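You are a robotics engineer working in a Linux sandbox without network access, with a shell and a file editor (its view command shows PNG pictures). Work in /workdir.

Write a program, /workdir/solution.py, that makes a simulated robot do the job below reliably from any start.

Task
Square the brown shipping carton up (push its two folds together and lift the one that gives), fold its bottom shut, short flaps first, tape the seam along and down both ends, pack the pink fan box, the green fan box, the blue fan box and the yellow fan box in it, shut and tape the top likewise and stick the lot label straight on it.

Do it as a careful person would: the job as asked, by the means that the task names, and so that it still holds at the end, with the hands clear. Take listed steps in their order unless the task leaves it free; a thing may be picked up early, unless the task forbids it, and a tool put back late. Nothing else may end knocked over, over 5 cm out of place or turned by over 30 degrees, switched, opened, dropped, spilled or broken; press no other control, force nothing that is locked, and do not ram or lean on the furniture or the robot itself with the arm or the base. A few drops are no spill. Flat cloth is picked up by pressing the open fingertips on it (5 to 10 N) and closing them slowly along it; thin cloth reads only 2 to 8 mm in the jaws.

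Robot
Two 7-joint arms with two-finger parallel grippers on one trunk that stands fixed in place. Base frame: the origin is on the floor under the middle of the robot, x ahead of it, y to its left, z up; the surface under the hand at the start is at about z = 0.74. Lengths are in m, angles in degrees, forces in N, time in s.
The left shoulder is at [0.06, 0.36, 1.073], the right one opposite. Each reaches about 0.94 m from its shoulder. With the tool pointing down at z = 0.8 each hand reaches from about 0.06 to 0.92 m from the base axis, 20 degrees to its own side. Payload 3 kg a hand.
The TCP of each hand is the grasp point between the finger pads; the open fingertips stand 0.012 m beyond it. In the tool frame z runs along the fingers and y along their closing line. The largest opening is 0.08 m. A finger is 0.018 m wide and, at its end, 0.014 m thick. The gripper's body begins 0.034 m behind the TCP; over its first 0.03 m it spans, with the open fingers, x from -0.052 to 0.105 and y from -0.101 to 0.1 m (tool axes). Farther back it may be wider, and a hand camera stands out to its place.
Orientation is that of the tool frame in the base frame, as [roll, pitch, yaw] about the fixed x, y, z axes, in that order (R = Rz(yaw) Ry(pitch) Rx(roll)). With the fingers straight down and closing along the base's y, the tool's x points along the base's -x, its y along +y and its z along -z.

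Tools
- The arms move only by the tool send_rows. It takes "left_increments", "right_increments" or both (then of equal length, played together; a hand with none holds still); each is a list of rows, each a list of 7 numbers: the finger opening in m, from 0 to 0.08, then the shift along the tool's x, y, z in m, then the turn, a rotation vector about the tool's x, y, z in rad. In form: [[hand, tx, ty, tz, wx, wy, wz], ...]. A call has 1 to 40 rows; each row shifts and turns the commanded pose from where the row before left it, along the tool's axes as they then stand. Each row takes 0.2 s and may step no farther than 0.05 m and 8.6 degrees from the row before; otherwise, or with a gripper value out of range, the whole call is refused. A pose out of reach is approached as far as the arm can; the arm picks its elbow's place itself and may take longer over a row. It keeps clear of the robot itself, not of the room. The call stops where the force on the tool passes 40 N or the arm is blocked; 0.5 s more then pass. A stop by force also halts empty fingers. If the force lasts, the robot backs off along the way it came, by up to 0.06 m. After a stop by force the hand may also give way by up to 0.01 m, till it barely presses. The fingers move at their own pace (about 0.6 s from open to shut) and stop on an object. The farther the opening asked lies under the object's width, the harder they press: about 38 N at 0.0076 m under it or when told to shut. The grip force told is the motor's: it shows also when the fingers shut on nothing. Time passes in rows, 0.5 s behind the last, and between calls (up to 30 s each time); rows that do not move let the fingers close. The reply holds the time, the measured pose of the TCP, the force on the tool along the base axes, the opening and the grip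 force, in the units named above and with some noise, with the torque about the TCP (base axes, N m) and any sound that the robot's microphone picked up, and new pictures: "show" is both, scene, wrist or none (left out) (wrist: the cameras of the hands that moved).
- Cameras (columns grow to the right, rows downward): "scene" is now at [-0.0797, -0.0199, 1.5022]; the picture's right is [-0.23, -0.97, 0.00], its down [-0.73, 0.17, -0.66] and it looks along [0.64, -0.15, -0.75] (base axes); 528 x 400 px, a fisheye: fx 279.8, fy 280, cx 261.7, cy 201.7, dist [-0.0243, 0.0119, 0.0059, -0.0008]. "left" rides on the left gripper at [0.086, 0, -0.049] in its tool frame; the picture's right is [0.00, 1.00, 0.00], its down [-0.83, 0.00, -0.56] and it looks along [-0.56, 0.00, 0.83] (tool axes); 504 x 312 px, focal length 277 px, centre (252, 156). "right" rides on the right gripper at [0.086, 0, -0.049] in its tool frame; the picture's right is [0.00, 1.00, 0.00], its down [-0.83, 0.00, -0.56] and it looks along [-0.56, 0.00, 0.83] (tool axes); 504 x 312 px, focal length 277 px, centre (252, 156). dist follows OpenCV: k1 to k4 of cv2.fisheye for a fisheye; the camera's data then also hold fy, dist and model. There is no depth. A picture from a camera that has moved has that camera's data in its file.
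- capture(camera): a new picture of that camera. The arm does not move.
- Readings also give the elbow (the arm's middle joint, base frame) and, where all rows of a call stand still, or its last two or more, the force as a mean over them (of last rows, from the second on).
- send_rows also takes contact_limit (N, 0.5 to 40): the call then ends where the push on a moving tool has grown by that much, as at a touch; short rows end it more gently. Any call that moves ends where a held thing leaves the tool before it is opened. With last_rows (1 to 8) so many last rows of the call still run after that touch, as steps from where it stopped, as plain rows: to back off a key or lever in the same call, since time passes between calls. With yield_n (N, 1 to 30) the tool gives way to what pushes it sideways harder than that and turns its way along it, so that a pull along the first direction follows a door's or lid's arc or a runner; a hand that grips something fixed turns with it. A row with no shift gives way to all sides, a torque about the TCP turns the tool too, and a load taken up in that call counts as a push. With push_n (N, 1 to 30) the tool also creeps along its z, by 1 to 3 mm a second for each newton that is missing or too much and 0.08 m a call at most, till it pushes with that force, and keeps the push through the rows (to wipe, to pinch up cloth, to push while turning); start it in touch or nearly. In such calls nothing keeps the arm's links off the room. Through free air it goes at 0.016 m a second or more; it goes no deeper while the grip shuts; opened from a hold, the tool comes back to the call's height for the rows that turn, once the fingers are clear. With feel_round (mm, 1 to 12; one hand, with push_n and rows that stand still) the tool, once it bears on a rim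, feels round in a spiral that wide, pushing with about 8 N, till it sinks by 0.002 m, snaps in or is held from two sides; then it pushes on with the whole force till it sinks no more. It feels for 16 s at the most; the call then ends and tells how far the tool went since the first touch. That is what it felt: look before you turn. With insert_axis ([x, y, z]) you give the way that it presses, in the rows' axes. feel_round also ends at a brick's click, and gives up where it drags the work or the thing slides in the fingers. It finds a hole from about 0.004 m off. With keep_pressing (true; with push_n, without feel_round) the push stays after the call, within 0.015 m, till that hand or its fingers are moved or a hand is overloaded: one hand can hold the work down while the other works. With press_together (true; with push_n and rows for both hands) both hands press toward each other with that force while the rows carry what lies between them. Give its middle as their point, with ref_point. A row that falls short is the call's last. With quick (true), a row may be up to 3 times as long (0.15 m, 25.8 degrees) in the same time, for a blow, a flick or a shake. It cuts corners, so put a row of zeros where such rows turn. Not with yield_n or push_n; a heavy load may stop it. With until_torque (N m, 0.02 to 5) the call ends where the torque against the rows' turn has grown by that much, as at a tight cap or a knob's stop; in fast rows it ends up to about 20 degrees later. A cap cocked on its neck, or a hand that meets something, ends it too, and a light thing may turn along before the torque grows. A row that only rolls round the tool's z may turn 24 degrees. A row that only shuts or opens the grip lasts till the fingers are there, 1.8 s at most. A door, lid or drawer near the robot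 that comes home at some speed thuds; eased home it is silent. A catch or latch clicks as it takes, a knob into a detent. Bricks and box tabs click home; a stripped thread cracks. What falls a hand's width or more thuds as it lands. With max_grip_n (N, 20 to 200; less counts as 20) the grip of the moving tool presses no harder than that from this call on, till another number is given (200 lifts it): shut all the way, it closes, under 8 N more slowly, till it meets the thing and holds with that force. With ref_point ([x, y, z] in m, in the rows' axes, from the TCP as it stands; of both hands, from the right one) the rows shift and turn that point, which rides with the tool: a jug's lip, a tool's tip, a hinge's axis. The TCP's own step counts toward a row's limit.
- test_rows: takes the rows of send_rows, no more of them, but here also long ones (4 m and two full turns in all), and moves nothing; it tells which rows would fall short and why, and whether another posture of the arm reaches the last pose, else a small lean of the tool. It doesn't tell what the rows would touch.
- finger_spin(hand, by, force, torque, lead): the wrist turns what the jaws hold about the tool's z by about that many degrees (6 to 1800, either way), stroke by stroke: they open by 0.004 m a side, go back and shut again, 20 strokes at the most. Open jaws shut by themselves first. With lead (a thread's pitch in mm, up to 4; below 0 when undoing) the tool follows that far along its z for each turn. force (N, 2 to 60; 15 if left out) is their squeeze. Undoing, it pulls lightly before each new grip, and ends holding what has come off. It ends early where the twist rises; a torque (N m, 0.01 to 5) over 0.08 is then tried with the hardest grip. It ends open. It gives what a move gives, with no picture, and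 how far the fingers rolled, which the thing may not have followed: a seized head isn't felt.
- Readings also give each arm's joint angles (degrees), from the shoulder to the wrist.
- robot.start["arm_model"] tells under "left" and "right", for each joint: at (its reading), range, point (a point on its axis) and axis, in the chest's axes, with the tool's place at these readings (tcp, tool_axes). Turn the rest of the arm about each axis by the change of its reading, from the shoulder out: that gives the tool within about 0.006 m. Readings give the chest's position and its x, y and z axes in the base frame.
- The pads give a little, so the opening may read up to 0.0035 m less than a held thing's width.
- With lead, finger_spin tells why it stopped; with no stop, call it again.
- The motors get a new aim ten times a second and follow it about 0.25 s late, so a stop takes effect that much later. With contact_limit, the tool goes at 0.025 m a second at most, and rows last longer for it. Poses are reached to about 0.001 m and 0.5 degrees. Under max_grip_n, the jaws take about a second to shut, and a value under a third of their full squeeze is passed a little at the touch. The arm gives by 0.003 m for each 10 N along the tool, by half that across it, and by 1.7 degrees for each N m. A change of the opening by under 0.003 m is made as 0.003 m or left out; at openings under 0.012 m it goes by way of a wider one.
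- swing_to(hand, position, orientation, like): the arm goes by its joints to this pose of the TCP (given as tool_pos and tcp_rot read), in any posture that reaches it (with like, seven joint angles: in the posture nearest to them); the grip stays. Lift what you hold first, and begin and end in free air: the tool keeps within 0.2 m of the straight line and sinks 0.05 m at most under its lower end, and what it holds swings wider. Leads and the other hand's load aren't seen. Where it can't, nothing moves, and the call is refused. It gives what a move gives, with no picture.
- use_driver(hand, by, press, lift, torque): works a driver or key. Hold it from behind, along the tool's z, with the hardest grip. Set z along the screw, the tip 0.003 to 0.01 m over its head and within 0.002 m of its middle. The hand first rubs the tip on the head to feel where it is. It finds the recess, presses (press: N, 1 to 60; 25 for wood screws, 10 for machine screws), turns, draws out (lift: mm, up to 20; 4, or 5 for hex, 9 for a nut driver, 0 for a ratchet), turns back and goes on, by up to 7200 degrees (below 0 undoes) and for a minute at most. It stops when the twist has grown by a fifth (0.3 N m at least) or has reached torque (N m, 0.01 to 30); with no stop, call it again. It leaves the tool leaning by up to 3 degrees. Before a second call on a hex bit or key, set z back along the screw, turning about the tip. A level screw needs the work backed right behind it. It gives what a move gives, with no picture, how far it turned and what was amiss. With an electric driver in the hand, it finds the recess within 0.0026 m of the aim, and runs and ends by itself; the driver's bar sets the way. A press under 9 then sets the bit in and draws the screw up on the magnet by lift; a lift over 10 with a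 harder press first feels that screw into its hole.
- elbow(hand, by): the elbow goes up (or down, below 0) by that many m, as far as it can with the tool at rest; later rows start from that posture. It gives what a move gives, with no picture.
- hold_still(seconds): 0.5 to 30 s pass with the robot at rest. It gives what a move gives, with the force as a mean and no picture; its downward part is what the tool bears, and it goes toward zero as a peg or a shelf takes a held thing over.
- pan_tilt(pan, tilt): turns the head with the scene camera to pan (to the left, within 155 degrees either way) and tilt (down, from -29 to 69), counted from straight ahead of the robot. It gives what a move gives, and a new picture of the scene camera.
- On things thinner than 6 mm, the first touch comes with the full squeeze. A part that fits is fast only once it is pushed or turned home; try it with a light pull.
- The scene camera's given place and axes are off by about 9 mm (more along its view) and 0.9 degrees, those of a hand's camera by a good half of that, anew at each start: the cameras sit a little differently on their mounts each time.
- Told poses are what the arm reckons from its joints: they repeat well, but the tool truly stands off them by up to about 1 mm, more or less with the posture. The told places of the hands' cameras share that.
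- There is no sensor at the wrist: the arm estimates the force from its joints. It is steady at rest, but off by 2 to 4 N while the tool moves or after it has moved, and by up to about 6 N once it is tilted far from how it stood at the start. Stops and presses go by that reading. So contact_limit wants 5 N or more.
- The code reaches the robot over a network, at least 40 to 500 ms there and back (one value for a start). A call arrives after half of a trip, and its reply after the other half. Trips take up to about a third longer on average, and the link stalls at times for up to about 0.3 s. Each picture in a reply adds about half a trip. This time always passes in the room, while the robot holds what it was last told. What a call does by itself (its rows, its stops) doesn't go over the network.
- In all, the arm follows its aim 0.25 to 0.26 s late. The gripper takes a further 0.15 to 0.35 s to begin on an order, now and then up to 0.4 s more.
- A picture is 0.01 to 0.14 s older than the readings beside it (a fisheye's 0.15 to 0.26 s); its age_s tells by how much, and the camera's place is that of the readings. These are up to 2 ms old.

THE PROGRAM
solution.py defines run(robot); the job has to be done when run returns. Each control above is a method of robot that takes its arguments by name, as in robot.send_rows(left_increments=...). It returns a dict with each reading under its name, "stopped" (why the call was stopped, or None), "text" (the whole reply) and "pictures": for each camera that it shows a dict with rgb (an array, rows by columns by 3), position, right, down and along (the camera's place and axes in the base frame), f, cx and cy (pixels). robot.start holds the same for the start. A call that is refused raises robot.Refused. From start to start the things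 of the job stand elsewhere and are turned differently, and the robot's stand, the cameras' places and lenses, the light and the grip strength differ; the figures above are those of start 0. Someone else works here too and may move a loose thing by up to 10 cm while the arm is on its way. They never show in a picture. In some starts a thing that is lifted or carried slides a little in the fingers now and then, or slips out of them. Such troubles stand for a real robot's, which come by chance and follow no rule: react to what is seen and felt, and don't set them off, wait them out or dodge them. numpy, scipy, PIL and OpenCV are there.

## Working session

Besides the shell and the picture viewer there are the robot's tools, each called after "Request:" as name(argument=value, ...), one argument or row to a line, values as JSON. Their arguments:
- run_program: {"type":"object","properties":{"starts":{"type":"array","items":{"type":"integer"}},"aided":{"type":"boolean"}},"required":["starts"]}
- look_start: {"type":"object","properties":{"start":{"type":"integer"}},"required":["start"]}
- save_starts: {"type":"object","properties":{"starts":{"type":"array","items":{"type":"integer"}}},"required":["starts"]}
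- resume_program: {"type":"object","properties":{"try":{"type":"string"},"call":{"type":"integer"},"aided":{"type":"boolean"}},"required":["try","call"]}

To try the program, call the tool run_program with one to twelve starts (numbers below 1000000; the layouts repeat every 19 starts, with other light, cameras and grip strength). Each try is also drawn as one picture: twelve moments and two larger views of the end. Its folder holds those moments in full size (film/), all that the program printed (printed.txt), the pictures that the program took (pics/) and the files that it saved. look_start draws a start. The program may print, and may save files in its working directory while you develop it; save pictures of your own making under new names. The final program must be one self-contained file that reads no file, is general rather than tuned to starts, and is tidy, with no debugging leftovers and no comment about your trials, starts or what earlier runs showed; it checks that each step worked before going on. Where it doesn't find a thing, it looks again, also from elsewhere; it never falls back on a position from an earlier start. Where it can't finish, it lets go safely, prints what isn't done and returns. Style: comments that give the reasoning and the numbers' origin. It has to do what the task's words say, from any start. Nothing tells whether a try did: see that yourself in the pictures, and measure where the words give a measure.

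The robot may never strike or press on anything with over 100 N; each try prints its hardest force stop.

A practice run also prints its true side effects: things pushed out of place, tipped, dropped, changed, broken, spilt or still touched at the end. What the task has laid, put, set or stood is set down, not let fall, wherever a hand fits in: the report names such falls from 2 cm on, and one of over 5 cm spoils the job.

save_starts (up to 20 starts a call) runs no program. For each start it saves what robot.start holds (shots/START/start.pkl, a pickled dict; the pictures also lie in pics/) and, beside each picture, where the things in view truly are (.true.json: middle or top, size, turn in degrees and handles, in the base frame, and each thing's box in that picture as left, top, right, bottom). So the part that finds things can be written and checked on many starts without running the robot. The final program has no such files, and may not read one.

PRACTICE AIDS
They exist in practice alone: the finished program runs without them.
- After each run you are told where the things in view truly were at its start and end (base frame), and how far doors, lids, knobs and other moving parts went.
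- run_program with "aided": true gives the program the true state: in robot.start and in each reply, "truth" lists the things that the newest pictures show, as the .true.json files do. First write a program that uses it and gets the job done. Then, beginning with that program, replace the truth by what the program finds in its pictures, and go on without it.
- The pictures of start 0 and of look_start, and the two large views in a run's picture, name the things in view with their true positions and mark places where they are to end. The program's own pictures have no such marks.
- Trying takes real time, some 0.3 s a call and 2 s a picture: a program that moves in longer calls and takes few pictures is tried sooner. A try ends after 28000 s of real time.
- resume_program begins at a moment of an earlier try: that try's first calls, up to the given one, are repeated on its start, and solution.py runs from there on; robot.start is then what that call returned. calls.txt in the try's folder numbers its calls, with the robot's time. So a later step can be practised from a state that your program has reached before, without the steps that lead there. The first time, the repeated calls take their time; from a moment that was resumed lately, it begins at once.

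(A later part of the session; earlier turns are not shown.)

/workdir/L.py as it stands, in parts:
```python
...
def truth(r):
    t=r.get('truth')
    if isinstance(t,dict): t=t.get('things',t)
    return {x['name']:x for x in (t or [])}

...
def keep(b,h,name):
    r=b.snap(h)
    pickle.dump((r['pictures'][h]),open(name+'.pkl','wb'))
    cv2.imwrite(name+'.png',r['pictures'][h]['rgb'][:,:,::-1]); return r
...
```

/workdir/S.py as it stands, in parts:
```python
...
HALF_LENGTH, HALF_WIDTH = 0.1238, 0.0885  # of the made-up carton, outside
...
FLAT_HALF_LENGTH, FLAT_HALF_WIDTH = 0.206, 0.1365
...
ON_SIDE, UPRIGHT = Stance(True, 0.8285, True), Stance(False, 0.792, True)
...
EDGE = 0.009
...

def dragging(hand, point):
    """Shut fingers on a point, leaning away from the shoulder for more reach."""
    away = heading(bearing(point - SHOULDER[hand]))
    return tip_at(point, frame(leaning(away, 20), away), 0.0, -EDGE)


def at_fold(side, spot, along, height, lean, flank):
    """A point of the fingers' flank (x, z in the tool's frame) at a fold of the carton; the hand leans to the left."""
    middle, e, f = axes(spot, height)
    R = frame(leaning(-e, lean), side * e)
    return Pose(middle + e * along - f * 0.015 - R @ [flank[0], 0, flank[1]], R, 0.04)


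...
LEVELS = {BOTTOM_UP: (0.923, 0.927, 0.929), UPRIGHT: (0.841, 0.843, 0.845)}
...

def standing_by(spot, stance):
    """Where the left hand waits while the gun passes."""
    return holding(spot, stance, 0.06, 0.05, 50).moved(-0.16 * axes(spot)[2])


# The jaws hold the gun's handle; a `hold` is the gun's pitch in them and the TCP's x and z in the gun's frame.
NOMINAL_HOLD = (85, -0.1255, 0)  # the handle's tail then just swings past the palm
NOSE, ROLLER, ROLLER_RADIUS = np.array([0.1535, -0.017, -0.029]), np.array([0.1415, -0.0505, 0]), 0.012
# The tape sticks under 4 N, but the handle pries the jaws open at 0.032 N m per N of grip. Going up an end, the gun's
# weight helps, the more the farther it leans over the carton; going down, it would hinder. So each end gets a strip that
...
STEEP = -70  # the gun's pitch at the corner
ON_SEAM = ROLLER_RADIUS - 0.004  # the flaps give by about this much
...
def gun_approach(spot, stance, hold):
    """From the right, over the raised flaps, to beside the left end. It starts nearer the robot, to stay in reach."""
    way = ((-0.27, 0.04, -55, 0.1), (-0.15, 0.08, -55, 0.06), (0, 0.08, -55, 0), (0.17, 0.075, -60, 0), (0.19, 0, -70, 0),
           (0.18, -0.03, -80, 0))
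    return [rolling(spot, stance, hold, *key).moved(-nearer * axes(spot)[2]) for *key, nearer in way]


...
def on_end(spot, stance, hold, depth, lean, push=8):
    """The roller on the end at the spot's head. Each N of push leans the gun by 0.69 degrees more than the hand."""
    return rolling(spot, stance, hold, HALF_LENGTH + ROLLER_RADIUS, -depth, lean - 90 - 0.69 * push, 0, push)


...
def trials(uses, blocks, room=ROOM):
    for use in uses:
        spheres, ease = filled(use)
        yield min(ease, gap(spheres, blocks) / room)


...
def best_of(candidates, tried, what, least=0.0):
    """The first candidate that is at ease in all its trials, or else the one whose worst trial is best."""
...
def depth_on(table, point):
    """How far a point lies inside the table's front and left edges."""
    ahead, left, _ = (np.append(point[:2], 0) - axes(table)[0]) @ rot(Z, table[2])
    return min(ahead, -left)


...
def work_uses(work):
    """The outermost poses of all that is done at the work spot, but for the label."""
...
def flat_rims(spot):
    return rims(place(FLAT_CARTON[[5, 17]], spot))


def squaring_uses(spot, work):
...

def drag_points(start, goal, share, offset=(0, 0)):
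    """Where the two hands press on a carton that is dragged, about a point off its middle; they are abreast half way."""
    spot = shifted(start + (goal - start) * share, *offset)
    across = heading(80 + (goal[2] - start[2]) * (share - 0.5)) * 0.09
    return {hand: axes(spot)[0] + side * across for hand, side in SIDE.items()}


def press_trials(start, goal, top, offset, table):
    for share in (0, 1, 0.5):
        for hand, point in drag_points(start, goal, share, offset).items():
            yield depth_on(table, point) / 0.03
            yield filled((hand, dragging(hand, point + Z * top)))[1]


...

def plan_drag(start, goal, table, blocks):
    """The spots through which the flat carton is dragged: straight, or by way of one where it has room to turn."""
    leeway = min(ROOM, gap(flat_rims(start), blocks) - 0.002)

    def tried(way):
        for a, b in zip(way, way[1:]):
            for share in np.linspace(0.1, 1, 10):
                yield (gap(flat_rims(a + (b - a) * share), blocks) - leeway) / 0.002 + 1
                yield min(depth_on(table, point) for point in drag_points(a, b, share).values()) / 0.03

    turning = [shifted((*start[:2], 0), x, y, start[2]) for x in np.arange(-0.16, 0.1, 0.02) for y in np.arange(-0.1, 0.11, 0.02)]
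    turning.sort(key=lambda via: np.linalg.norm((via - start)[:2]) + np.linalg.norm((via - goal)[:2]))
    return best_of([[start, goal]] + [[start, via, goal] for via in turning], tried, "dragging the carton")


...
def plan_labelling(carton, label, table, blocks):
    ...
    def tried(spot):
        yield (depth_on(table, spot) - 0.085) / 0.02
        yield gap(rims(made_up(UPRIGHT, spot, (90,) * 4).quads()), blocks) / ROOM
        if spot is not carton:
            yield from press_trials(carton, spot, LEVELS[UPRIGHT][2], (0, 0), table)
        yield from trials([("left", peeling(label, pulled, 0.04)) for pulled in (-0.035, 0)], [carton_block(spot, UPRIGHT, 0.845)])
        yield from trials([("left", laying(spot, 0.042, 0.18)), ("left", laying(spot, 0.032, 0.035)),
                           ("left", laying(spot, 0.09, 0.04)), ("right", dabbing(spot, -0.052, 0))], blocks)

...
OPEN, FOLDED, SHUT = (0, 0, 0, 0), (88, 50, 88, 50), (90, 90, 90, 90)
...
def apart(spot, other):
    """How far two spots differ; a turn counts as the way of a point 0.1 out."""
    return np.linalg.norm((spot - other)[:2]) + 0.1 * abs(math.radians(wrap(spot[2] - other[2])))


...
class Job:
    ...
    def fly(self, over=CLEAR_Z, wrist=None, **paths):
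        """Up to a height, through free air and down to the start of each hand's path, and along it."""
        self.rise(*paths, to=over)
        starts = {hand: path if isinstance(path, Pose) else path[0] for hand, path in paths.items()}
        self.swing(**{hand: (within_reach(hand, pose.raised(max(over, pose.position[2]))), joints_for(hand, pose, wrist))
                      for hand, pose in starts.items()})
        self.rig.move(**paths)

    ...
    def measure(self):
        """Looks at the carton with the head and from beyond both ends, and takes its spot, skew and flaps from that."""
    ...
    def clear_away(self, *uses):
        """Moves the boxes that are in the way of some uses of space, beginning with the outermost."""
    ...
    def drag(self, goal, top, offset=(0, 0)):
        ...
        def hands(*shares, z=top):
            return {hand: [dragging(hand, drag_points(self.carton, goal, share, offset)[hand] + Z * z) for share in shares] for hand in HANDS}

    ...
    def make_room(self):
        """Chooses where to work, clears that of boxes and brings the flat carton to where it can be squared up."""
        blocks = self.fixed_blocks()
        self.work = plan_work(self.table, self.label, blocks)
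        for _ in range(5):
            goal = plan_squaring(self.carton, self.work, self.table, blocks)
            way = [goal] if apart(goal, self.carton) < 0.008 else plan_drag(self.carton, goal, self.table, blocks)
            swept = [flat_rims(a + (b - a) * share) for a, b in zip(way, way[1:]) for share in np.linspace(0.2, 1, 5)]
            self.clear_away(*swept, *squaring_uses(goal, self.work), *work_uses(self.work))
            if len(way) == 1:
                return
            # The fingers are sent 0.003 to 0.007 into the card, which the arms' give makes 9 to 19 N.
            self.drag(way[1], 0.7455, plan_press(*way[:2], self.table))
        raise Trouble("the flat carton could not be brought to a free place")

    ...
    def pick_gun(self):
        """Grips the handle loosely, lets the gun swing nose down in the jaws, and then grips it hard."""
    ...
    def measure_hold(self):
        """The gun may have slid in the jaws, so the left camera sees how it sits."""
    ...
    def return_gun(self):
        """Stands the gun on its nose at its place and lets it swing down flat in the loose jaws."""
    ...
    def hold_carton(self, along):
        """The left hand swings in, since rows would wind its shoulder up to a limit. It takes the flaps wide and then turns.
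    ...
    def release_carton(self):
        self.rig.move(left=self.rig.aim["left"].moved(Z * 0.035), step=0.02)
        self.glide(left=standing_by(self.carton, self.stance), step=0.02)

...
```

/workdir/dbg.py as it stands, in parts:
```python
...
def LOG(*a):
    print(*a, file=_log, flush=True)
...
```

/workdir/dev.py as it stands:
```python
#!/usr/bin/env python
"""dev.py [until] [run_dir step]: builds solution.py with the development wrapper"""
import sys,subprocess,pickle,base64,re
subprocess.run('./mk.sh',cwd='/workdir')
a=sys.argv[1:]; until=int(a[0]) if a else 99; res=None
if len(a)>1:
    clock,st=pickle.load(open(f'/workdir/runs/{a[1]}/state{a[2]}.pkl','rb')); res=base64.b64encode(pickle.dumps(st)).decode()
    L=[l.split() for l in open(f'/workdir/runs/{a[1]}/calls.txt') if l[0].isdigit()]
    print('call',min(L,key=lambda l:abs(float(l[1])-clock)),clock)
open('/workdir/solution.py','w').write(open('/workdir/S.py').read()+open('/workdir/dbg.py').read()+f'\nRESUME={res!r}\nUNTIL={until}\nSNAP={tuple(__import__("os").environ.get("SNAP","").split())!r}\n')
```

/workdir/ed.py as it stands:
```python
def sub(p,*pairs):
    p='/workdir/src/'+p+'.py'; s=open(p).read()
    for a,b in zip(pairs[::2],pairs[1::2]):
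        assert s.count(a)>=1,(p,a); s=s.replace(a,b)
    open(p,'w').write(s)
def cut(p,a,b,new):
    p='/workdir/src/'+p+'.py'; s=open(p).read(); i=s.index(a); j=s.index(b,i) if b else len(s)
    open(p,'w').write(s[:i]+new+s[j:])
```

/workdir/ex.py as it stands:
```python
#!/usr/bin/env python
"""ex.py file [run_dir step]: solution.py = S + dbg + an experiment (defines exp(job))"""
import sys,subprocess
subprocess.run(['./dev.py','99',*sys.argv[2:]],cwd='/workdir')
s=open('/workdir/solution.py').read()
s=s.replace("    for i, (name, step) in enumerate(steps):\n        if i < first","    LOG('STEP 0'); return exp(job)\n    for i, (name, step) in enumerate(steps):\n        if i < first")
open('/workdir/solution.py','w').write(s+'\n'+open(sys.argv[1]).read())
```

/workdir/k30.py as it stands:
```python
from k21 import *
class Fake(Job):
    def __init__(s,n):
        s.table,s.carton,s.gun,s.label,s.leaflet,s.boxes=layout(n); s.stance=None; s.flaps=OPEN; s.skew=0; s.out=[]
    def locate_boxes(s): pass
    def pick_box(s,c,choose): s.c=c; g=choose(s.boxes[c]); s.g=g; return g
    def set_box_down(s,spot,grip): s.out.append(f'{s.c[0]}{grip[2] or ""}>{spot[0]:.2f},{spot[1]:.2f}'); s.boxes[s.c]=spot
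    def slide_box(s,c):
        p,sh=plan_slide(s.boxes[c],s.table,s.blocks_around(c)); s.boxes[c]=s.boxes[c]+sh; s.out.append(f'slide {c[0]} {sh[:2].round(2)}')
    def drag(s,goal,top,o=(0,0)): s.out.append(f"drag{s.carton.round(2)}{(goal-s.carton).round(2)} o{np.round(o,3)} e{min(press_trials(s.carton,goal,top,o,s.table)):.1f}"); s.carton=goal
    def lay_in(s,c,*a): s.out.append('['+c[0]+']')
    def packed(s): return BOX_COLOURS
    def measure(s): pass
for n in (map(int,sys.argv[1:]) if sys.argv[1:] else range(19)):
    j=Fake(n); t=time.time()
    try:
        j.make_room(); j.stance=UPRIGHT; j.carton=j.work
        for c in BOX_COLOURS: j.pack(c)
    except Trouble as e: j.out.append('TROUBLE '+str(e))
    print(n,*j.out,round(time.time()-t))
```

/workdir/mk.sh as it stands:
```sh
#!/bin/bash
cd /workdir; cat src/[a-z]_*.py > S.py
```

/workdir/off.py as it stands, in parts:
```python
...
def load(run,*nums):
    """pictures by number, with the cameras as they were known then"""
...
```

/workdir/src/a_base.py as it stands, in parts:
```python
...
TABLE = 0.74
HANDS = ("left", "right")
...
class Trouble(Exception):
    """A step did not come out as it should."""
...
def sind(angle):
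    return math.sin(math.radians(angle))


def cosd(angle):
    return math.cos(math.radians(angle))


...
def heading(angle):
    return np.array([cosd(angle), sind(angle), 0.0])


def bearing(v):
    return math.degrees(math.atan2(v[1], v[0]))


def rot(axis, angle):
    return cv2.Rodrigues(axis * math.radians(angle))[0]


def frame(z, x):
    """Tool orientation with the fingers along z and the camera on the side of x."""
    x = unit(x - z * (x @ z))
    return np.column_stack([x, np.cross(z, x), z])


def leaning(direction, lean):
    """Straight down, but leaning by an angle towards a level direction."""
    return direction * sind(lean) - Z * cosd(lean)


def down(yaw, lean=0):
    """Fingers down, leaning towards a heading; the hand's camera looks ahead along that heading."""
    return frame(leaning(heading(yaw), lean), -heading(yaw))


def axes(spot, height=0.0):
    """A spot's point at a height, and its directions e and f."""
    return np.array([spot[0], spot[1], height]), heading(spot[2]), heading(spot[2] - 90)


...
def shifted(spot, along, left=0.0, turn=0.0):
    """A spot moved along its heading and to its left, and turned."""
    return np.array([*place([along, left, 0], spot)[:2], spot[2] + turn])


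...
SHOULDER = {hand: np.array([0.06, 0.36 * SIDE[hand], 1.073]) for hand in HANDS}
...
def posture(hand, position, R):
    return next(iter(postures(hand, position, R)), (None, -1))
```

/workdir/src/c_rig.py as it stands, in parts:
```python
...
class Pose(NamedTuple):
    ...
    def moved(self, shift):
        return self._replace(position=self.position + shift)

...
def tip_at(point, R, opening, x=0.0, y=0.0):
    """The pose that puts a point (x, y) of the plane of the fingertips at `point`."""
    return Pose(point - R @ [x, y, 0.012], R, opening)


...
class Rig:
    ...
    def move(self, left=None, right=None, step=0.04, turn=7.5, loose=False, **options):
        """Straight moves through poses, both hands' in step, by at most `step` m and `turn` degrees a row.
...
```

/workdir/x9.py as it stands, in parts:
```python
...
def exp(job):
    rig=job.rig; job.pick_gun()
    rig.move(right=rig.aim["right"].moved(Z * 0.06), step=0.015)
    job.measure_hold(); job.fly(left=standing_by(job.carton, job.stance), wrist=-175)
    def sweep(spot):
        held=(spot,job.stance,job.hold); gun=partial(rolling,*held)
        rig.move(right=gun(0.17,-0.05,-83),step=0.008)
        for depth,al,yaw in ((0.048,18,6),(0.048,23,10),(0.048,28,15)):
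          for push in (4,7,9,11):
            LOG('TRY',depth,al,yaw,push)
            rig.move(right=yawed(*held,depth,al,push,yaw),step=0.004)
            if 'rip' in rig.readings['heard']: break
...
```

```bash
cd /workdir; python - <<'E'
from ed import *
cut('e_poses','def dragging(hand, point):','def at_fold(','''def dragging(start, goal, share, height, offset=(0, 0)):
    """Both hands' shut fingers on a carton that is dragged, about a point off its middle; they are abreast half way.

    The left hand leans for more reach, and the right one turns its thin side to it.
    """
    middle = axes(shifted(start + (goal - start) * share, *offset), height)[0]
    across = 80 + (goal[2] - start[2]) * (share - 0.5)
    left, right = (middle + side * 0.09 * heading(across) for side in (1, -1))
    away = heading(bearing(left - SHOULDER["left"]))
    return {"left": tip_at(left, frame(leaning(away, 20), away), 0.0, -EDGE), "right": tip_at(right, down(across), 0.0)}


''')
cut('e_poses','def standing_by(spot, stance):',"# The jaws hold the gun's handle",'''def standing_by(spot, stance):
    """Where the left hand waits while the gun passes. It leans in line with its arm, for an unmistakable posture."""
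    middle, e, f = axes(spot, LEVELS[stance][2] + 0.06)
    point = middle + e * 0.02 - f * 0.18
    away = heading(bearing(point - SHOULDER["left"]))
    return tip_at(point, frame(leaning(away, 28), away), 0.08, -EDGE)


''')
sub('e_poses','''    """From the right, over the raised flaps, to beside the left end. It starts nearer the robot, to stay in reach."""
    way = ((-0.27, 0.04, -55, 0.1), (-0.15, 0.08, -55, 0.06), (0, 0.08, -55, 0), (0.17, 0.075, -60, 0), (0.19, 0, -70, 0),
           (0.18, -0.03, -80, 0))''','''    """From the right, over the raised flaps, to beside the left end.

    It starts nearer the robot, to stay in reach, and ends farther from it, to let the left hand in.
    """
    way = (-0.27, 0.04, -55, 0.1), (-0.15, 0.08, -55, 0.06), (0, 0.08, -55, 0), (0.17, 0.075, -60, 0), (0.19, 0, -72, -0.035)''')
cut('f_plan','def drag_points(','def plan_drag(','''def drag_uses(start, goal, top, offset=(0, 0)):
    return [use for share in (0, 1, 0.5) for use in dragging(start, goal, share, top, offset).items()]


def plan_press(start, goal, table, blocks):
    """The offset nearest to the flat carton's middle at which both hands reach it all the way."""
    def tried(offset):
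        uses = drag_uses(start, goal, TABLE, offset)
        for _, pose in uses[:2]:
            yield ([FLAT_HALF_LENGTH, FLAT_HALF_WIDTH] - abs((pose.position - axes(start)[0]) @ rot(Z, start[2]))[:2]).min() / 0.035
        yield min(depth_on(table, pose.position) for _, pose in uses) / 0.03
        yield from trials(uses, blocks)

    offsets = itertools.product(np.arange(-5, 6) * 0.025, np.arange(-4, 5) * 0.025)
    return best_of(sorted(offsets, key=np.linalg.norm), tried, "the hands on the flat carton")


''')
sub('f_plan',"yield min(depth_on(table, point) for point in drag_points(a, b, share).values()) / 0.03","yield min(depth_on(table, pose.position) for pose in dragging(a, b, share, TABLE).values()) / 0.03",
"yield from press_trials(carton, spot, LEVELS[UPRIGHT][2], (0, 0), table)","yield from trials(drag_uses(carton, spot, LEVELS[UPRIGHT][2]), blocks)")
sub('g_job',"return {hand: [dragging(hand, drag_points(self.carton, goal, share, offset)[hand] + Z * z) for share in shares] for hand in HANDS}",
"return {hand: [dragging(self.carton, goal, share, z, offset)[hand] for share in shares] for hand in HANDS}")
cut('g_job','            way = [goal] if apart(goal','        raise Trouble("the flat carton could not be brought','''            uses = [*squaring_uses(goal, self.work), *work_uses(self.work)]
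            if apart(goal, self.carton) < 0.008:
                return self.clear_away(*uses)
            way = plan_drag(self.carton, goal, self.table, blocks)
            offset = plan_press(*way[:2], self.table, blocks)
            swept = [flat_rims(a + (b - a) * share) for a, b in zip(way, way[1:]) for share in np.linspace(0.2, 1, 5)]
            self.clear_away(*swept, *drag_uses(*way[:2], TABLE, offset), *uses)
            # The fingers are sent 0.003 to 0.007 into the card, which the arms' give makes 9 to 19 N.
            self.drag(way[1], 0.7455, offset)
''')
E
./mk.sh; sed -i 's/e{min(press_trials(s.carton,goal,top,o,s.table)):.1f}/e{min(trials(drag_uses(s.carton,goal,top,o),s.fixed_blocks())):.1f} g{min(pair(*dragging(s.carton,goal,h,top,o).values()) for h in (0,.5,1)):.3f}/; s/^from k21 import \*/from k35 import */' k30.py; timeout 560 python k30.py 0 1 2 3 4 5 6 7 8 9 > /tmp/k30a.txt 2>&1 & timeout 560 python k30.py 10 11 12 13 14 15 16 17 18 > /tmp/k30b.txt 2>&1; wait; cat /tmp/k30a.txt /tmp/k30b.txt | sed 's/  */ /g'
```

```text
0 g>0.48,0.05 p>0.60,0.20 [p] [g] [b] y12>0.81,0.14 [y] 1
1 p>0.42,0.29 g>0.60,0.32 [p] [g] [b] [y] 2
2 g>0.69,0.32 p>0.54,0.11 drag[ 0.73 -0.34 91.05][-0.08 0.02 -1.05] o[0.05 0.075] e2.2 g0.045 [p] [g] [b] y>0.81,0.23 [y] 2
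3 slide g [0.01 0.07] p>0.39,0.17 [p] g>0.42,0.11 [g] [b] [y] 2
4 p>0.42,0.20 drag[ 0.53 -0.16 89.87][-0.01 0.02 0.13] o[0. 0.] e3.9 g0.043 [p] [g] [b] [y] 2
5 p>0.54,0.17 drag[ 0.66 -0.23 71.23][-0.01 -0.01 3.77] o[0. 0.] e3.8 g0.039 [p] [g] [b] [y] 1
6 p>0.81,0.32 drag[ 0.71 -0.25 119.78][ -0.07 0.03 -24.78] o[0. 0.] e2.2 g0.029 [p] [g] [b] slide y [0.01 0.05] y>0.81,0.26 [y] 2
7 g>0.42,0.05 p>0.48,0.26 drag[ 0.57 -0.39 96.23][-0.05 0.05 -1.23] o[0. 0.025] e1.9 g0.053 [p] [g] [b] [y] 1
8 g>0.48,0.05 p>0.66,0.20 drag[ 0.65 -0.38 104.9 ][-0.06 0.06 -9.9 ] o[0.05 0. ] e1.4 g0.041 [p] [g] [b] slide y [0.01 0.03] y>0.81,0.11 [y] 1
9 g>0.45,0.35 p>0.75,0.38 drag[ 0.56 -0.2 90.01][-0.01 0.02 -5.01] o[0. 0.] e4.0 g0.041 [p] [g] [b] [y] 3
10 g>0.45,0.11 p>0.66,0.26 [p] [g] [b] [y] 2
11 p>0.48,0.38 drag[ 0.6 -0.23 107.57][ -0.06 0.05 -22.57] o[0. 0.] e1.6 g0.032 [p] [g] [b] [y] 2
12 g>0.78,0.23 drag[ 0.5 -0.31 107.12][ 0.01 0.01 -7.12] o[0. 0.] e3.2 g0.050 [p] [g] [b] [y] 1
13 g>0.42,0.35 p>0.42,0.14 drag[ 0.6 -0.24 95.01][-0.07 0.04 -5.01] o[0. 0.] e3.7 g0.043 [p] [g] [b] slide y [0.07 0. ] [y] 4
14 p>0.78,0.38 drag[ 0.61 -0.2 91.31][-0.03 0. -1.31] o[0. 0.] e4.0 g0.042 [p] [g] [b] [y] 2
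15 g>0.51,0.05 p>0.69,0.08 drag[ 0.59 -0.34 98.2 ][ -0.02 0.04 -13.2 ] o[0. 0.] e3.4 g0.042 [p] [g] [b] y>0.81,0.17 [y] 1
16 b12>0.63,0.23 g>0.48,0.32 p>0.66,0.35 drag[ 0.54 -0.16 176. ][ -0.1 0.12 -76. ] o[0.125 0. ] e1.8 g-0.027 [p] [g] [b] [y] 4
17 p>0.48,0.29 drag[ 0.64 -0.31 92.66][-0.06 0.03 2.34] o[0. 0.] e1.4 g0.045 [p] [g] [b] y-24>0.81,0.17 [y] 1
18 p>0.72,0.20 drag[ 0.69 -0.27 118.96][ -0.03 0.03 -28.96] o[0. 0.] e2.2 g0.028 [p] [g] [b] [y] 1
```

```bash
cd /workdir; python - <<'E'
from ed import *
sub('g_job','''            offset = plan_press(*way[:2], self.table, blocks)
''','''            # In a turn of more than 30 degrees the arms would meet, so the hands then take a new hold.
            goal = way[0] + (way[1] - way[0]) * 30 / max(30, abs(way[1][2] - way[0][2]))
            offset = plan_press(self.carton, goal, self.table, blocks)
''','*drag_uses(*way[:2], TABLE, offset)','*drag_uses(self.carton, goal, TABLE, offset)','self.drag(way[1], 0.7455, offset)','self.drag(goal, 0.7455, offset)','''blocks)
        for _ in range(5):
            goal = plan_squaring''','''blocks)
        for _ in range(8):
            goal = plan_squaring''')
E
./mk.sh; python k30.py 16 | sed 's/  */ /g'; ./ex.py x9.py 085_start19 5; sed -i 's/job.fly(left=standing_by(job.carton, job.stance), wrist=-175)/job.fly(left=standing_by(job.carton, job.stance))/g' x9.py;  ./ex.py x9.py 085_start19 5
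```

```text
16 b12>0.57,0.26 g>0.42,0.35 p>0.75,0.29 drag[ 0.54 -0.16 176. ][ -0.04 0.05 -30. ] o[0.1 0. ] e2.7 g0.029 drag[ 0.5 -0.11 146. ][ -0.04 0.05 -30. ] o[0.025 0.025] e1.4 g0.028 drag[ 0.46 -0.07 116. ][ -0.02 0.03 -16. ] o[0. 0.] e1.8 g0.032 [p] [g] [b] [y] 4
call ['137', '319.7', 's', 'send_rows'] 319.7
call ['137', '319.7', 's', 'send_rows'] 319.7
```

Request:
resume_program(
  try="085_start19",
  call=137,
  aided=true,
)

```text
start 19: the program crashed; ended at 492 s after 89 calls; force stops 1, the hardest at 47 N; side effects: pk carton back bottom is still touched; pk gun is still touched; pk carton front bottom is still touched; picture: runs/090_start19/film.png
truly, at the start (base frame, m): brown shipping carton middle [0.519, -0.296, 0.742], turned -88.0 degrees; pink fan box middle [0.613, -0.118, 0.759], turned -167.0 degrees; brown shipping carton inside top [0.474, -0.298, 0.828], turned -88.0 degrees; green fan box middle [0.51, -0.023, 0.759], turned 9.0 degrees; blue fan box middle [0.646, 0.09, 0.759], turned 178.0 degrees; yellow fan box middle [0.855, 0.087, 0.759], turned -49.0 degrees; lot label middle [0.762, -0.162, 0.815], turned -75.0 degrees; brown shipping carton back wall middle [0.526, -0.466, 0.752], turned to 178.0 degrees (shut 90.0, open 0.0); brown shipping carton back top flap middle [0.62, -0.462, 0.752], turned to 0.0 degrees (shut 90.0, open 0.0); brown shipping carton front top flap middle [0.612, -0.292, 0.742], turned to 0.0 degrees (shut 90.0, open 0.0); brown shipping carton left top flap middle [0.607, -0.257, 0.749], turned to 0.0 degrees (shut 90.0, open 0.0); brown shipping carton left wall middle [0.517, -0.261, 0.749], turned to 2.0 degrees (shut 90.0, open 0.0); brown shipping carton back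 bottom flap middle [0.432, -0.47, 0.752], turned to 0.0 degrees (shut 90.0, open 0.0); brown shipping carton front bottom flap middle [0.425, -0.3, 0.742], turned to 0.0 degrees (shut 90.0, open 0.0); brown shipping carton left bottom flap middle [0.427, -0.265, 0.749], turned to 0.0 degrees (shut 90.0, open 0.0); label feeder middle [0.787, -0.156, 0.777], turned -75.0 degrees
truly, at the end (base frame, m): brown shipping carton middle [0.428, -0.168, 0.876], turned -92.0 degrees; pink fan box middle [0.599, 0.199, 0.759], turned -180.0 degrees; green fan box middle [0.479, 0.052, 0.759], turned 90.0 degrees; blue fan box middle [0.646, 0.09, 0.759], turned 178.0 degrees; brown shipping carton back bottom flap middle [0.572, -0.173, 0.958], turned to 44.1 degrees (shut 90.0, open 0.0); brown shipping carton left bottom flap middle [0.517, -0.093, 0.922], turned to 91.6 degrees (shut 90.0, open 0.0); brown shipping carton front bottom flap middle [0.46, -0.169, 0.956], turned to 47.2 degrees (shut 90.0, open 0.0); brown shipping carton back wall middle [0.602, -0.174, 0.876], turned to 90.4 degrees (shut 90.0, open 0.0); brown shipping carton right bottom flap middle [0.513, -0.25, 0.922], turned to 91.7 degrees (shut 90.0, open 0.0); red tape gun middle [0.447, -0.385, 1.073], turned -143.0 degrees; brown shipping carton left top flap middle [0.518, -0.051, 0.786], turned to 1.4 degrees (shut 90.0, open 0.0); brown shipping carton front top flap middle [0.429, -0.168, 0.783], turned to 1.4 degrees (shut 90.0, open 0.0)
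truly, parts that move: brown shipping carton back wall turns from 90 (shut) to 0 (open) degrees: 178 at the start, 90.4 to 178 on the way, 90.4 at the end; brown shipping carton back top flap turns from 90 (shut) to 0 (open) degrees: 0 at the start, 0 to 0 on the way, 0 at the end; brown shipping carton front top flap turns from 90 (shut) to 0 (open) degrees: 0 at the start, 0 to 11 on the way, 1.4 at the end; brown shipping carton left top flap turns from 90 (shut) to 0 (open) degrees: 0 at the start, 0 to 1.4 on the way, 1.4 at the end; brown shipping carton left wall turns from 90 (shut) to 0 (open) degrees: 2 at the start, 2 to 89.1 on the way, 89.1 at the end; brown shipping carton back bottom flap turns from 90 (shut) to 0 (open) degrees: 0 at the start, 0 to 90.4 on the way, 44.1 at the end; brown shipping carton front bottom flap turns from 90 (shut) to 0 (open) degrees: 0 at the start, 0 to 90.4 on the way, 47.2 at the end; brown shipping carton left bottom flap turns from 90 (shut) to 0 (open) degrees: 0 at the start, 0 to 94.4 on the way, 91.6 at the end
Traceback (most recent call last):
  File "solution.py", line 2162, in run
    LOG('STEP 0'); return exp(job)
                          ~~~^^^^^
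  File "solution.py", line 2221, in exp
    job.tape_from_right(); job.measure_hold(); job.return_gun(); job.measure()
    ~~~~~~~~~~~~~~~~~~~^^
  File "solution.py", line 1911, in tape_from_right
    self.start_strip(turned, 0.06)
    ~~~~~~~~~~~~~~~~^^^^^^^^^^^^^^
  File "solution.py", line 2220, in <lambda>
    job.start_strip=lambda spot,at:(job.hold_carton(at),taps(spot))
                                    ~~~~~~~~~~~~~~~^^^^
  File "solution.py", line 1877, in hold_carton
    self.rig.move(left=[holder(-0.008, yaw=50), holder(-0.014)], step=0.005, turn=3)
    ~~~~~~~~~~~~~^^^^^^^^^^^^^^^^^^^^^^^^^^^^^^^^^^^^^^^^^^^^^^^^^^^^^^^^^^^^^^^^^^^
  File "solution.py", line 535, in move
    raise next((kinds[words] for words in kinds if words in stop), Trouble)(f"a move ended early ({stop})")
<run_path>.Trouble: a move ended early (stopped in row 15 (left hand): the force on the tool passed its limit at 47 N (the readings are from after the stop); the commanded pose is now the measured one)
```

```bash
cd /workdir; sed 's/  */ /g' runs/090_start19/log.txt | tail -n +20 | cut -c1-170 | sed 's/send_ //; s/\[ /[/g' | head -75
```

```text
 352.6 swing sight_gun>fly:1390 R [0.621 -0.761 1.1 ] F[0 0 2] o0.050 J[-35 25 -1 79 0 76 -45] 
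 356.6 sight_gun>fly:1392 R [0.621 -0.762 0.92 ] F[2 0 0] o0.050 J[-35 34 -1 93 1 53 -46] 
 357.7 pick_gun>sight_gun:1804 R [0.621 -0.762 0.92 ] F[2 0 0] o0.050 J[-35 34 -1 93 1 53 -46] 
FIT gun ['p006_r', 'p007_s'] [0.7424 -0.7248 9.4101] m0.90 n231 | true [0.74, -0.724, 0.769] 9.0 0 
 361.1 pick_gun>sight_gun:1804 R [0.622 -0.762 0.814] F[-2 1 2] o0.050 J[-35 44 -1 93 1 43 -46] 
FIT gun ['p008_r', 'p009_s'] [0.7413 -0.7245 9.8981] m0.88 n125 | true [0.74, -0.724, 0.769] 9.0 0 
 364.3 exp>pick_gun:1823 R [0.621 -0.764 0.768] F[-1 1 0] o0.050 J[-35 49 -1 91 1 40 -46] 
 366.6 exp>pick_gun:1824 R [0.621 -0.763 0.768] F[-2 2 1] o0.022 J[-35 49 -1 91 1 40 -47] G22 
 373.8 exp>pick_gun:1826 R [0.8 -0.731 1.002] F[-1 0 -4] o0.022 J[-33 50 7 58 9 56 -43] 
 375.6 exp>pick_gun:1827 R [0.8 -0.731 1.002] F[-1 0 -4] o0.022 J[-33 50 7 58 9 56 -43] G22 
 377.2 run>exp:2186 R [0.8 -0.73 1.063] F[0 1 -4] o0.022 J[-32 49 6 52 9 64 -42] 
 382.4 exp>measure_hold:1836 R [0.302 -0.534 1.204] F[-1 1 -3] o0.022 J[-48 -35 -5 133 24 104 -32] 
 383.5 swing measure_hold>fly:1390 L [0.602 -0.022 1.145] F[-1 -1 0] o0.080 J[26 18 9 84 5 76 -78] 
 384.3 measure_hold>fly:1392 L [0.602 -0.021 1.146] F[0 -1 -1] o0.080 J[26 18 9 84 5 76 -78] 
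 387.1 exp>measure_hold:1839 L [0.398 -0.167 1.348] F[-3 0 -1] o0.080 J[36 9 19 71 13 87 -50] R [0.358 -0.386 1.274] F[-1 0 -3] o0.022 J[-38 -36 7 124 33 114 -28
 390.1 exp>measure_hold:1841 L [0.603 -0.021 1.147] F[-1 -2 0] o0.080 J[24 18 10 84 5 76 -78] R [0.302 -0.534 1.205] F[-2 1 -3] o0.022 J[-49 -34 -4 133 24 104 -3
FIT gun ['p010_l'] [90.0047 -0.13 0.0021] m0.72 n87 | true [0.345, -0.298, 1.177] 99.0 94 TRUEHOLD 90.7 -0.1304 0.0004
 393.3 swing exp>fly:1390 L [0.376 -0.119 1.101] F[0 0 -1] o0.080 J[68 -8 -11 133 -4 27 -178] 
 395.8 exp>fly:1392 L [0.376 -0.118 1.003] F[0 0 0] o0.080 J[68 1 -11 139 1 12 -181] 
 401.1 run>exp:2213 R [0.616 -0.083 1.195] F[0 1 -3] o0.022 J[-47 8 74 102 5 63 44] 
 403.1 swing hold_carton>fly:1390 L [0.509 -0.268 1.019] F[-3 1 -3] o0.080 J[31 32 25 100 -23 11 -172] 
 403.9 hold_carton>fly:1392 L [0.51 -0.268 1.019] F[-3 1 -3] o0.080 J[31 32 25 100 -23 11 -172] 
 408.7 exp>hold_carton:1877 L [0.51 -0.27 0.944] F[1 1 16] o0.080 J[50 37 2 100 -28 2 -153] 
 411.1 exp>sweep:2190 R [0.595 -0.041 1.149] F[-2 1 -3] o0.022 J[-29 17 66 98 -12 69 59] 
TRY 0.048 18 6 4
 415.9 exp>sweep:2194 R [0.56 -0.115 1.148] F[2 2 -3] o0.022 J[-39 -15 58 119 28 60 33] 
TRY 0.048 18 6 7
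 416.8 exp>sweep:2194 R [0.561 -0.115 1.149] F[2 3 -2] o0.022 J[-41 -15 60 117 26 62 35] 
TRY 0.048 18 6 9
 417.6 exp>sweep:2194 R [0.561 -0.115 1.149] F[2 3 -2] o0.023 J[-42 -14 61 117 24 62 36] 
TRY 0.048 18 6 11
 418.4 exp>sweep:2194 R [0.561 -0.114 1.15 ] F[1 3 -3] o0.023 J[-43 -13 62 116 22 64 38] 
TRY 0.048 23 10 4
 420.2 exp>sweep:2194 R [0.546 -0.132 1.142] F[1 4 -2] o0.022 J[-36 -22 52 126 37 57 29] 
TRY 0.048 23 10 7
 421.0 exp>sweep:2194 R [0.547 -0.132 1.143] F[1 3 -2] o0.022 J[-37 -21 53 125 35 58 31] 
TRY 0.048 23 10 9
 421.9 exp>sweep:2194 R [0.547 -0.132 1.144] F[1 4 -2] o0.023 J[-37 -21 54 124 34 59 31] 
TRY 0.048 23 10 11
 422.7 exp>sweep:2194 R [0.547 -0.132 1.144] F[1 4 -2] o0.023 J[-38 -20 55 123 32 60 33] 
TRY 0.048 28 15 4
 424.7 exp>sweep:2194 R [0.529 -0.147 1.135] F[1 2 -3] o0.022 J[-32 -27 47 133 46 53 27] 
TRY 0.048 28 15 7
 425.5 exp>sweep:2194 R [0.529 -0.145 1.136] F[2 5 -3] o0.022 J[-34 -28 49 132 45 55 28] 
TRY 0.048 28 15 9
 426.3 exp>sweep:2194 R [0.53 -0.145 1.137] F[3 6 -4] o0.022 J[-34 -27 50 131 43 56 29] 
TRY 0.048 28 15 11
 427.1 exp>sweep:2194 R [0.53 -0.144 1.137] F[3 4 -2] o0.023 J[-35 -27 50 130 42 56 31] 
 429.0 exp>sweep:2199 R [0.538 -0.154 1.154] F[1 3 -3] o0.023 J[-34 -24 47 128 40 60 23] 
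 430.2 exp>sweep:2199 R [0.542 -0.157 1.162] F[0 3 -3] o0.023 J[-34 -23 46 126 40 62 20] 
 431.6 exp>sweep:2199 R [0.549 -0.161 1.173] F[1 4 -4] o0.023 J[-34 -21 44 123 38 64 16] 
 436.4 exp>sweep:2200 R [0.542 -0.179 1.198] F[0 4 1] o0.024 J[-34 -23 42 120 36 70 17] rip 
 437.4 sweep>release_carton:1880 L [0.51 -0.268 0.967] F[0 0 0] o0.080 J[48 34 4 100 -27 6 -154] rip 
 440.3 release_carton>glide:1377 L [0.374 -0.121 1.008] F[0 -6 6] o0.079 J[31 1 25 139 -2 12 -180] rip 
 441.7 run>exp:2216 R [0.531 -0.206 1.195] F[-1 6 0] o0.024 J[-34 -26 38 124 38 71 13] 
 443.1 run>exp:2216 R [0.521 -0.235 1.193] F[0 4 0] o0.026 J[-33 -28 34 127 40 72 8] 
 444.6 run>exp:2216 R [0.51 -0.264 1.19 ] F[0 6 0] o0.025 J[-33 -29 30 130 41 74 4] 
 446.0 run>exp:2216 R [0.5 -0.291 1.187] F[3 8 -3] o0.026 J[-34 -31 27 132 42 74 -1] 
 447.4 run>exp:2216 R [0.49 -0.318 1.184] F[4 8 -2] o0.029 J[-34 -32 23 134 43 76 -4] 
 448.8 run>exp:2216 R [0.479 -0.349 1.181] F[-1 2 -3] o0.022 J[-35 -32 20 135 41 78 -8] snap 
 450.3 run>exp:2216 R [0.469 -0.378 1.176] F[-1 1 -3] o0.022 J[-37 -32 17 136 41 79 -12] 
 451.8 run>exp:2216 R [0.458 -0.405 1.173] F[-1 1 -2] o0.022 J[-38 -32 14 137 40 81 -15] 
 453.2 run>exp:2216 R [0.449 -0.433 1.169] F[-2 1 -4] o0.022 J[-39 -30 10 137 40 82 -19] 
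 456.2 run>exp:2217 R [0.431 -0.478 1.249] F[-2 1 -5] o0.022 J[-42 -28 5 124 36 95 -18] 
 458.0 exp>measure_hold:1836 R [0.302 -0.537 1.209] F[-1 2 -2] o0.022 J[-48 -37 -6 135 26 101 -31] 
 459.2 rise>glide:1377 L [0.376 -0.119 1.101] F[0 1 -3] o0.080 J[33 -9 24 133 7 27 -184] 
 462.6 swing measure_hold>fly:1390 L [0.603 -0.021 1.145] F[-1 -1 0] o0.080 J[23 18 11 84 4 76 -77] 
 463.4 measure_hold>fly:1392 L [0.603 -0.022 1.146] F[-1 -1 0] o0.080 J[23 18 11 84 4 76 -77] 
 466.4 exp>measure_hold:1839 L [0.398 -0.168 1.347] F[0 2 0] o0.080 J[34 9 21 71 12 87 -50] R [0.357 -0.384 1.275] F[-1 1 -4] o0.022 J[-35 -36 6 124 32 113 -26] 
 469.5 exp>measure_hold:1841 L [0.602 -0.022 1.145] F[0 0 -1] o0.080 J[26 18 9 84 5 76 -78] R [0.302 -0.537 1.209] F[0 2 -3] o0.022 J[-47 -37 -7 135 25 101 -31
FIT gun ['p011_l'] [116.6971 -0.1471 -0.0007] m0.94 n61 | true [0.28, -0.303, 1.179] 139.0 116 TRUEHOLD 116.7 -0.1469 -0.0000
 472.7 swing exp>fly:1390 L [0.376 -0.119 1.1 ] F[2 1 -2] o0.080 J[68 -8 -11 134 -3 26 -178] 
 475.1 exp>fly:1392 L [0.376 -0.118 1.004] F[0 -2 0] o0.080 J[67 1 -10 139 1 12 -180] 
 477.5 run>exp:2219 R [0.424 -0.486 1.263] F[0 1 -3] o0.022 J[-45 -45 6 140 46 72 -20] 
 485.1 exp>tape_from_right:1910 R [0.477 -0.351 1.217] F[1 0 -2] o0.022 J[-5 -6 5 102 2 112 -157] 
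```

View /workdir/runs/090_start19/film.png

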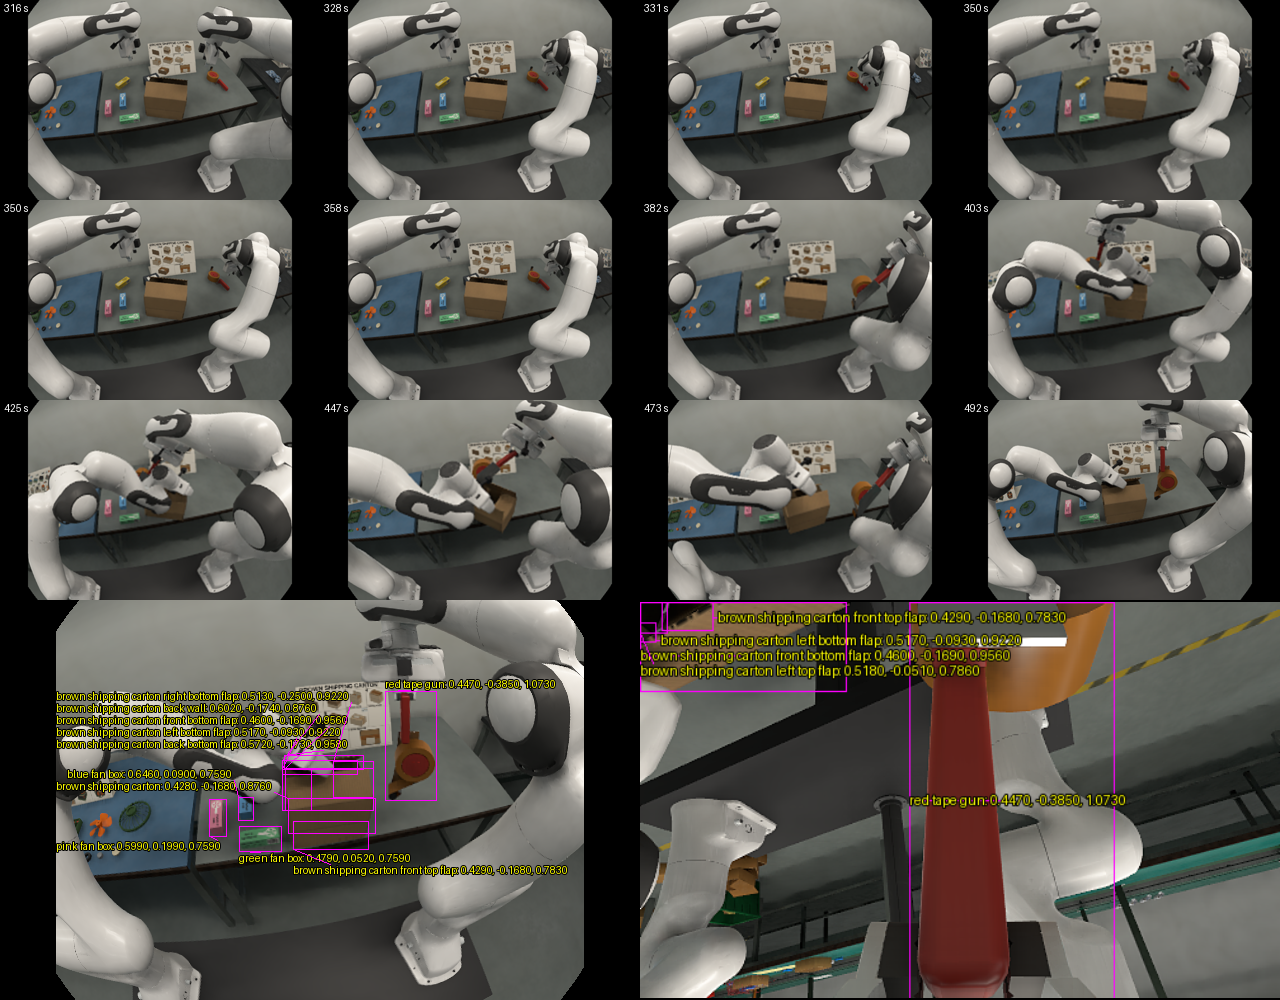

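```bash
cd /workdir; sed 's/  */ /g' runs/090_start19/log.txt | head -19 | tail -14 | cut -c1-150 | sed 's/send_ //; s/\[ /[/g'; python - <<'E'
from off import *
p=load('090_start19',10)[0]; print(p.truth['red tape gun']); 
p=load('090_start19',7)[0]; print(p.truth['red tape gun']); print(p.truth['brown shipping carton'],p.truth['brown shipping carton left wall'])
E
```

```text
 327.8 pick_gun>sight_gun:1804 R [0.617 -0.742 0.92 ] F[0 0 1] o0.050 J[-32 31 -3 97 2 52 -42] 
FIT gun ['p000_r', 'p001_s'] [0.7416 -0.7129 7.4613] m0.92 n232 | true [0.74, -0.712, 0.769] 7.0 0 
 331.1 pick_gun>sight_gun:1804 R [0.619 -0.747 0.815] F[-1 0 1] o0.050 J[-31 42 -4 96 3 42 -44] 
FIT gun ['p002_r', 'p003_s'] [0.7406 -0.7123 8.1892] m0.86 n114 | true [0.74, -0.712, 0.769] 7.0 0 
 334.4 exp>pick_gun:1823 R [0.618 -0.748 0.769] F[0 0 1] o0.050 J[-32 48 -3 94 4 38 -45] 
 336.8 exp>pick_gun:1824 R [0.618 -0.747 0.769] F[-1 -1 1] o0.022 J[-32 48 -3 94 4 38 -45] G22 
 339.1 exp>pick_gun:1826 R [0.638 -0.745 0.846] F[0 1 1] o0.000 J[-31 41 -3 92 3 46 -44] STOP stopped in row 9 (right hand): the held thing lef
 341.3 exp>pick_gun:1830 R [0.638 -0.745 0.846] F[0 1 1] o0.050 J[-31 41 -3 92 3 46 -44] G0 
 343.3 rise>glide:1377 R [0.638 -0.745 1.1 ] F[1 0 0] o0.050 J[-30 26 -4 78 2 76 -43] 
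 344.5 swing sight_gun>fly:1390 R [0.619 -0.747 1.1 ] F[0 0 1] o0.050 J[-38 23 4 83 -1 74 -42] 
 348.5 sight_gun>fly:1392 R [0.618 -0.747 0.92 ] F[0 1 2] o0.050 J[-37 32 2 96 -2 53 -42] 
 349.6 pick_gun>sight_gun:1804 R [0.618 -0.747 0.919] F[0 1 1] o0.050 J[-37 32 2 96 -2 53 -42] 
FIT gun ['p004_r', 'p005_s'] [0.7422 -0.7247 9.2229] m0.92 n238 | true [0.74, -0.724, 0.769] 9.0 0 
 351.6 rise>glide:1377 R [0.619 -0.747 1.1 ] F[-1 0 1] o0.050 J[-36 23 2 82 -1 75 -42] 
{'name': 'red tape gun', 'centre': [0.345, -0.298, 1.177], 'size': [0.307, 0.125, 0.058], 'yaw': 99.0, 'tilt': 94, 'foot_top_z': [1.013, 1.34], 'handles': [[0.354, -0.365, 1.243]]}
{'name': 'red tape gun', 'centre': [0.74, -0.724, 0.769], 'size': [0.307, 0.125, 0.058], 'yaw': 9.0, 'tilt': 0, 'foot_top_z': [0.74, 0.798], 'handles': [[0.651, -0.756, 0.769]]}
{'name': 'brown shipping carton', 'centre': [0.454, -0.17, 0.876], 'size': [0.24, 0.101, 0.004], 'yaw': -111.0, 'tilt': 90, 'foot_top_z': [0.826, 0.927]} {'name': 'brown shipping carton left wall', 'centre': [0.578, -0.088, 0.876], 'moves': 'turns', 'axis': [0.0, 0.0, 1.0], 'pivot': [0.656, -0.121, 0.876], 'now': 89.1, 'shut_open': [90.0, 0.0]}
```

```bash
cd /workdir; cat >> dbg.py <<'E'
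def TRUE_ROLLER(job, spot, tag=''):
    rig = job.rig; keep = dict(rig.readings); c = rig.robot.capture(camera='scene'); t = {x['name']: x for x in c.get('truth') or []}
    cv2.imwrite(f"s{keep['clock']:06.1f}.png", c['pictures']['scene']['rgb'][:, :, ::-1])
    if 'red tape gun' not in t: t.update({x['name']: x for x in rig.robot.capture(camera='right').get('truth') or []})
    if 'red tape gun' not in t: return LOG('   gun not seen')
    g = t['red tape gun']; m, e, f = axes(spot, LEVELS[job.stance][2]); C, H = np.array(g['centre']), np.array(g['handles'][0])
    d = C - H; a = math.degrees(math.atan2(d[2], d @ e)) - 10.66; u, v = e * cosd(a) + Z * sind(a), -e * sind(a) + Z * cosd(a)
    side = (d @ f) / 0.093; r = C + 0.1415 * u - 0.0505 * v + f * side * 0.1415 - m; T = t.get('brown shipping carton', {})
    LOG(f'     ROLLER {tag} along {r @ e:.4f} h {r[2]:.4f} across {r @ f:.4f} lean {a + 90:.1f} side {math.degrees(side):.0f}', T.get('centre'), T.get('yaw'), T.get('tilt'))
E
cat > x10.py <<'E'
def exp(job):
    rig=job.rig; job.pick_gun()
    rig.move(right=rig.aim["right"].moved(Z * 0.06), step=0.015)
    job.measure_hold(); job.fly(left=standing_by(job.carton, job.stance))
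    spot=job.carton; held=(spot,job.stance,job.hold); gun=partial(rolling,*held); e=axes(spot)[1]
    rig.move(right=gun_approach(*held), step=0.03)
    job.hold_carton(-0.075)
    rig.move(right=gun(0.17,-0.05,-83),step=0.008); TRUE_ROLLER(job,spot,'free')
    for depth,al in ((0.046,14),(0.028,21),(0.012,26)):
        for push in (3,6,9):
            LOG('TRY',depth,al,push); rig.move(right=on_end(*held,depth,al,push),step=0.004)
            if 'rip' in rig.readings['heard']: break
        TRUE_ROLLER(job,spot)
        if 'rip' in rig.readings['heard']: continue
        base=on_end(*held,depth,al,6)
        for a,b in ((0,7),(-3,9),(-3,12)):
            LOG('TAP',depth,al,a,b)
            rig.move(right=base.moved(e*0.0032*(6-a)),step=0.008)
            rig.move(right=base.moved(e*0.0032*(6-b)),step=0.05)
            if 'rip' in rig.readings['heard']: break
        TRUE_ROLLER(job,spot)
    for a in (0,30,60,90):
        rig.move(right=gun(HALF_LENGTH - 0.008 * sind(a) + ROLLER_RADIUS * cosd(a), ON_SEAM * sind(a) - 0.006 * cosd(a), STEEP, a, 3 + a / 32),step=0.004)
        TRUE_ROLLER(job,spot,a)
    for al in (0.1,0.085):
        rig.move(right=gun(al, ON_SEAM, STEEP, 90, 5.8),step=0.004); TRUE_ROLLER(job,spot,al)
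    job.release_carton(); TRUE_ROLLER(job,spot,'released')
    for along,pitch in np.linspace((0.085, STEEP), (-0.114, -55), 6)[1:]: rig.move(right=gun(along, ON_SEAM, pitch, 90, 5.8), step=0.008); TRUE_ROLLER(job,spot,along)
    rig.move(right=gun(-0.17, 0.08, -55), step=0.008); job.flaps=SHUT
    job.measure_hold(); job.return_gun(); job.measure()
E
./ex.py x10.py 085_start19 5
```

```text
call ['137', '319.7', 's', 'send_rows'] 319.7
```

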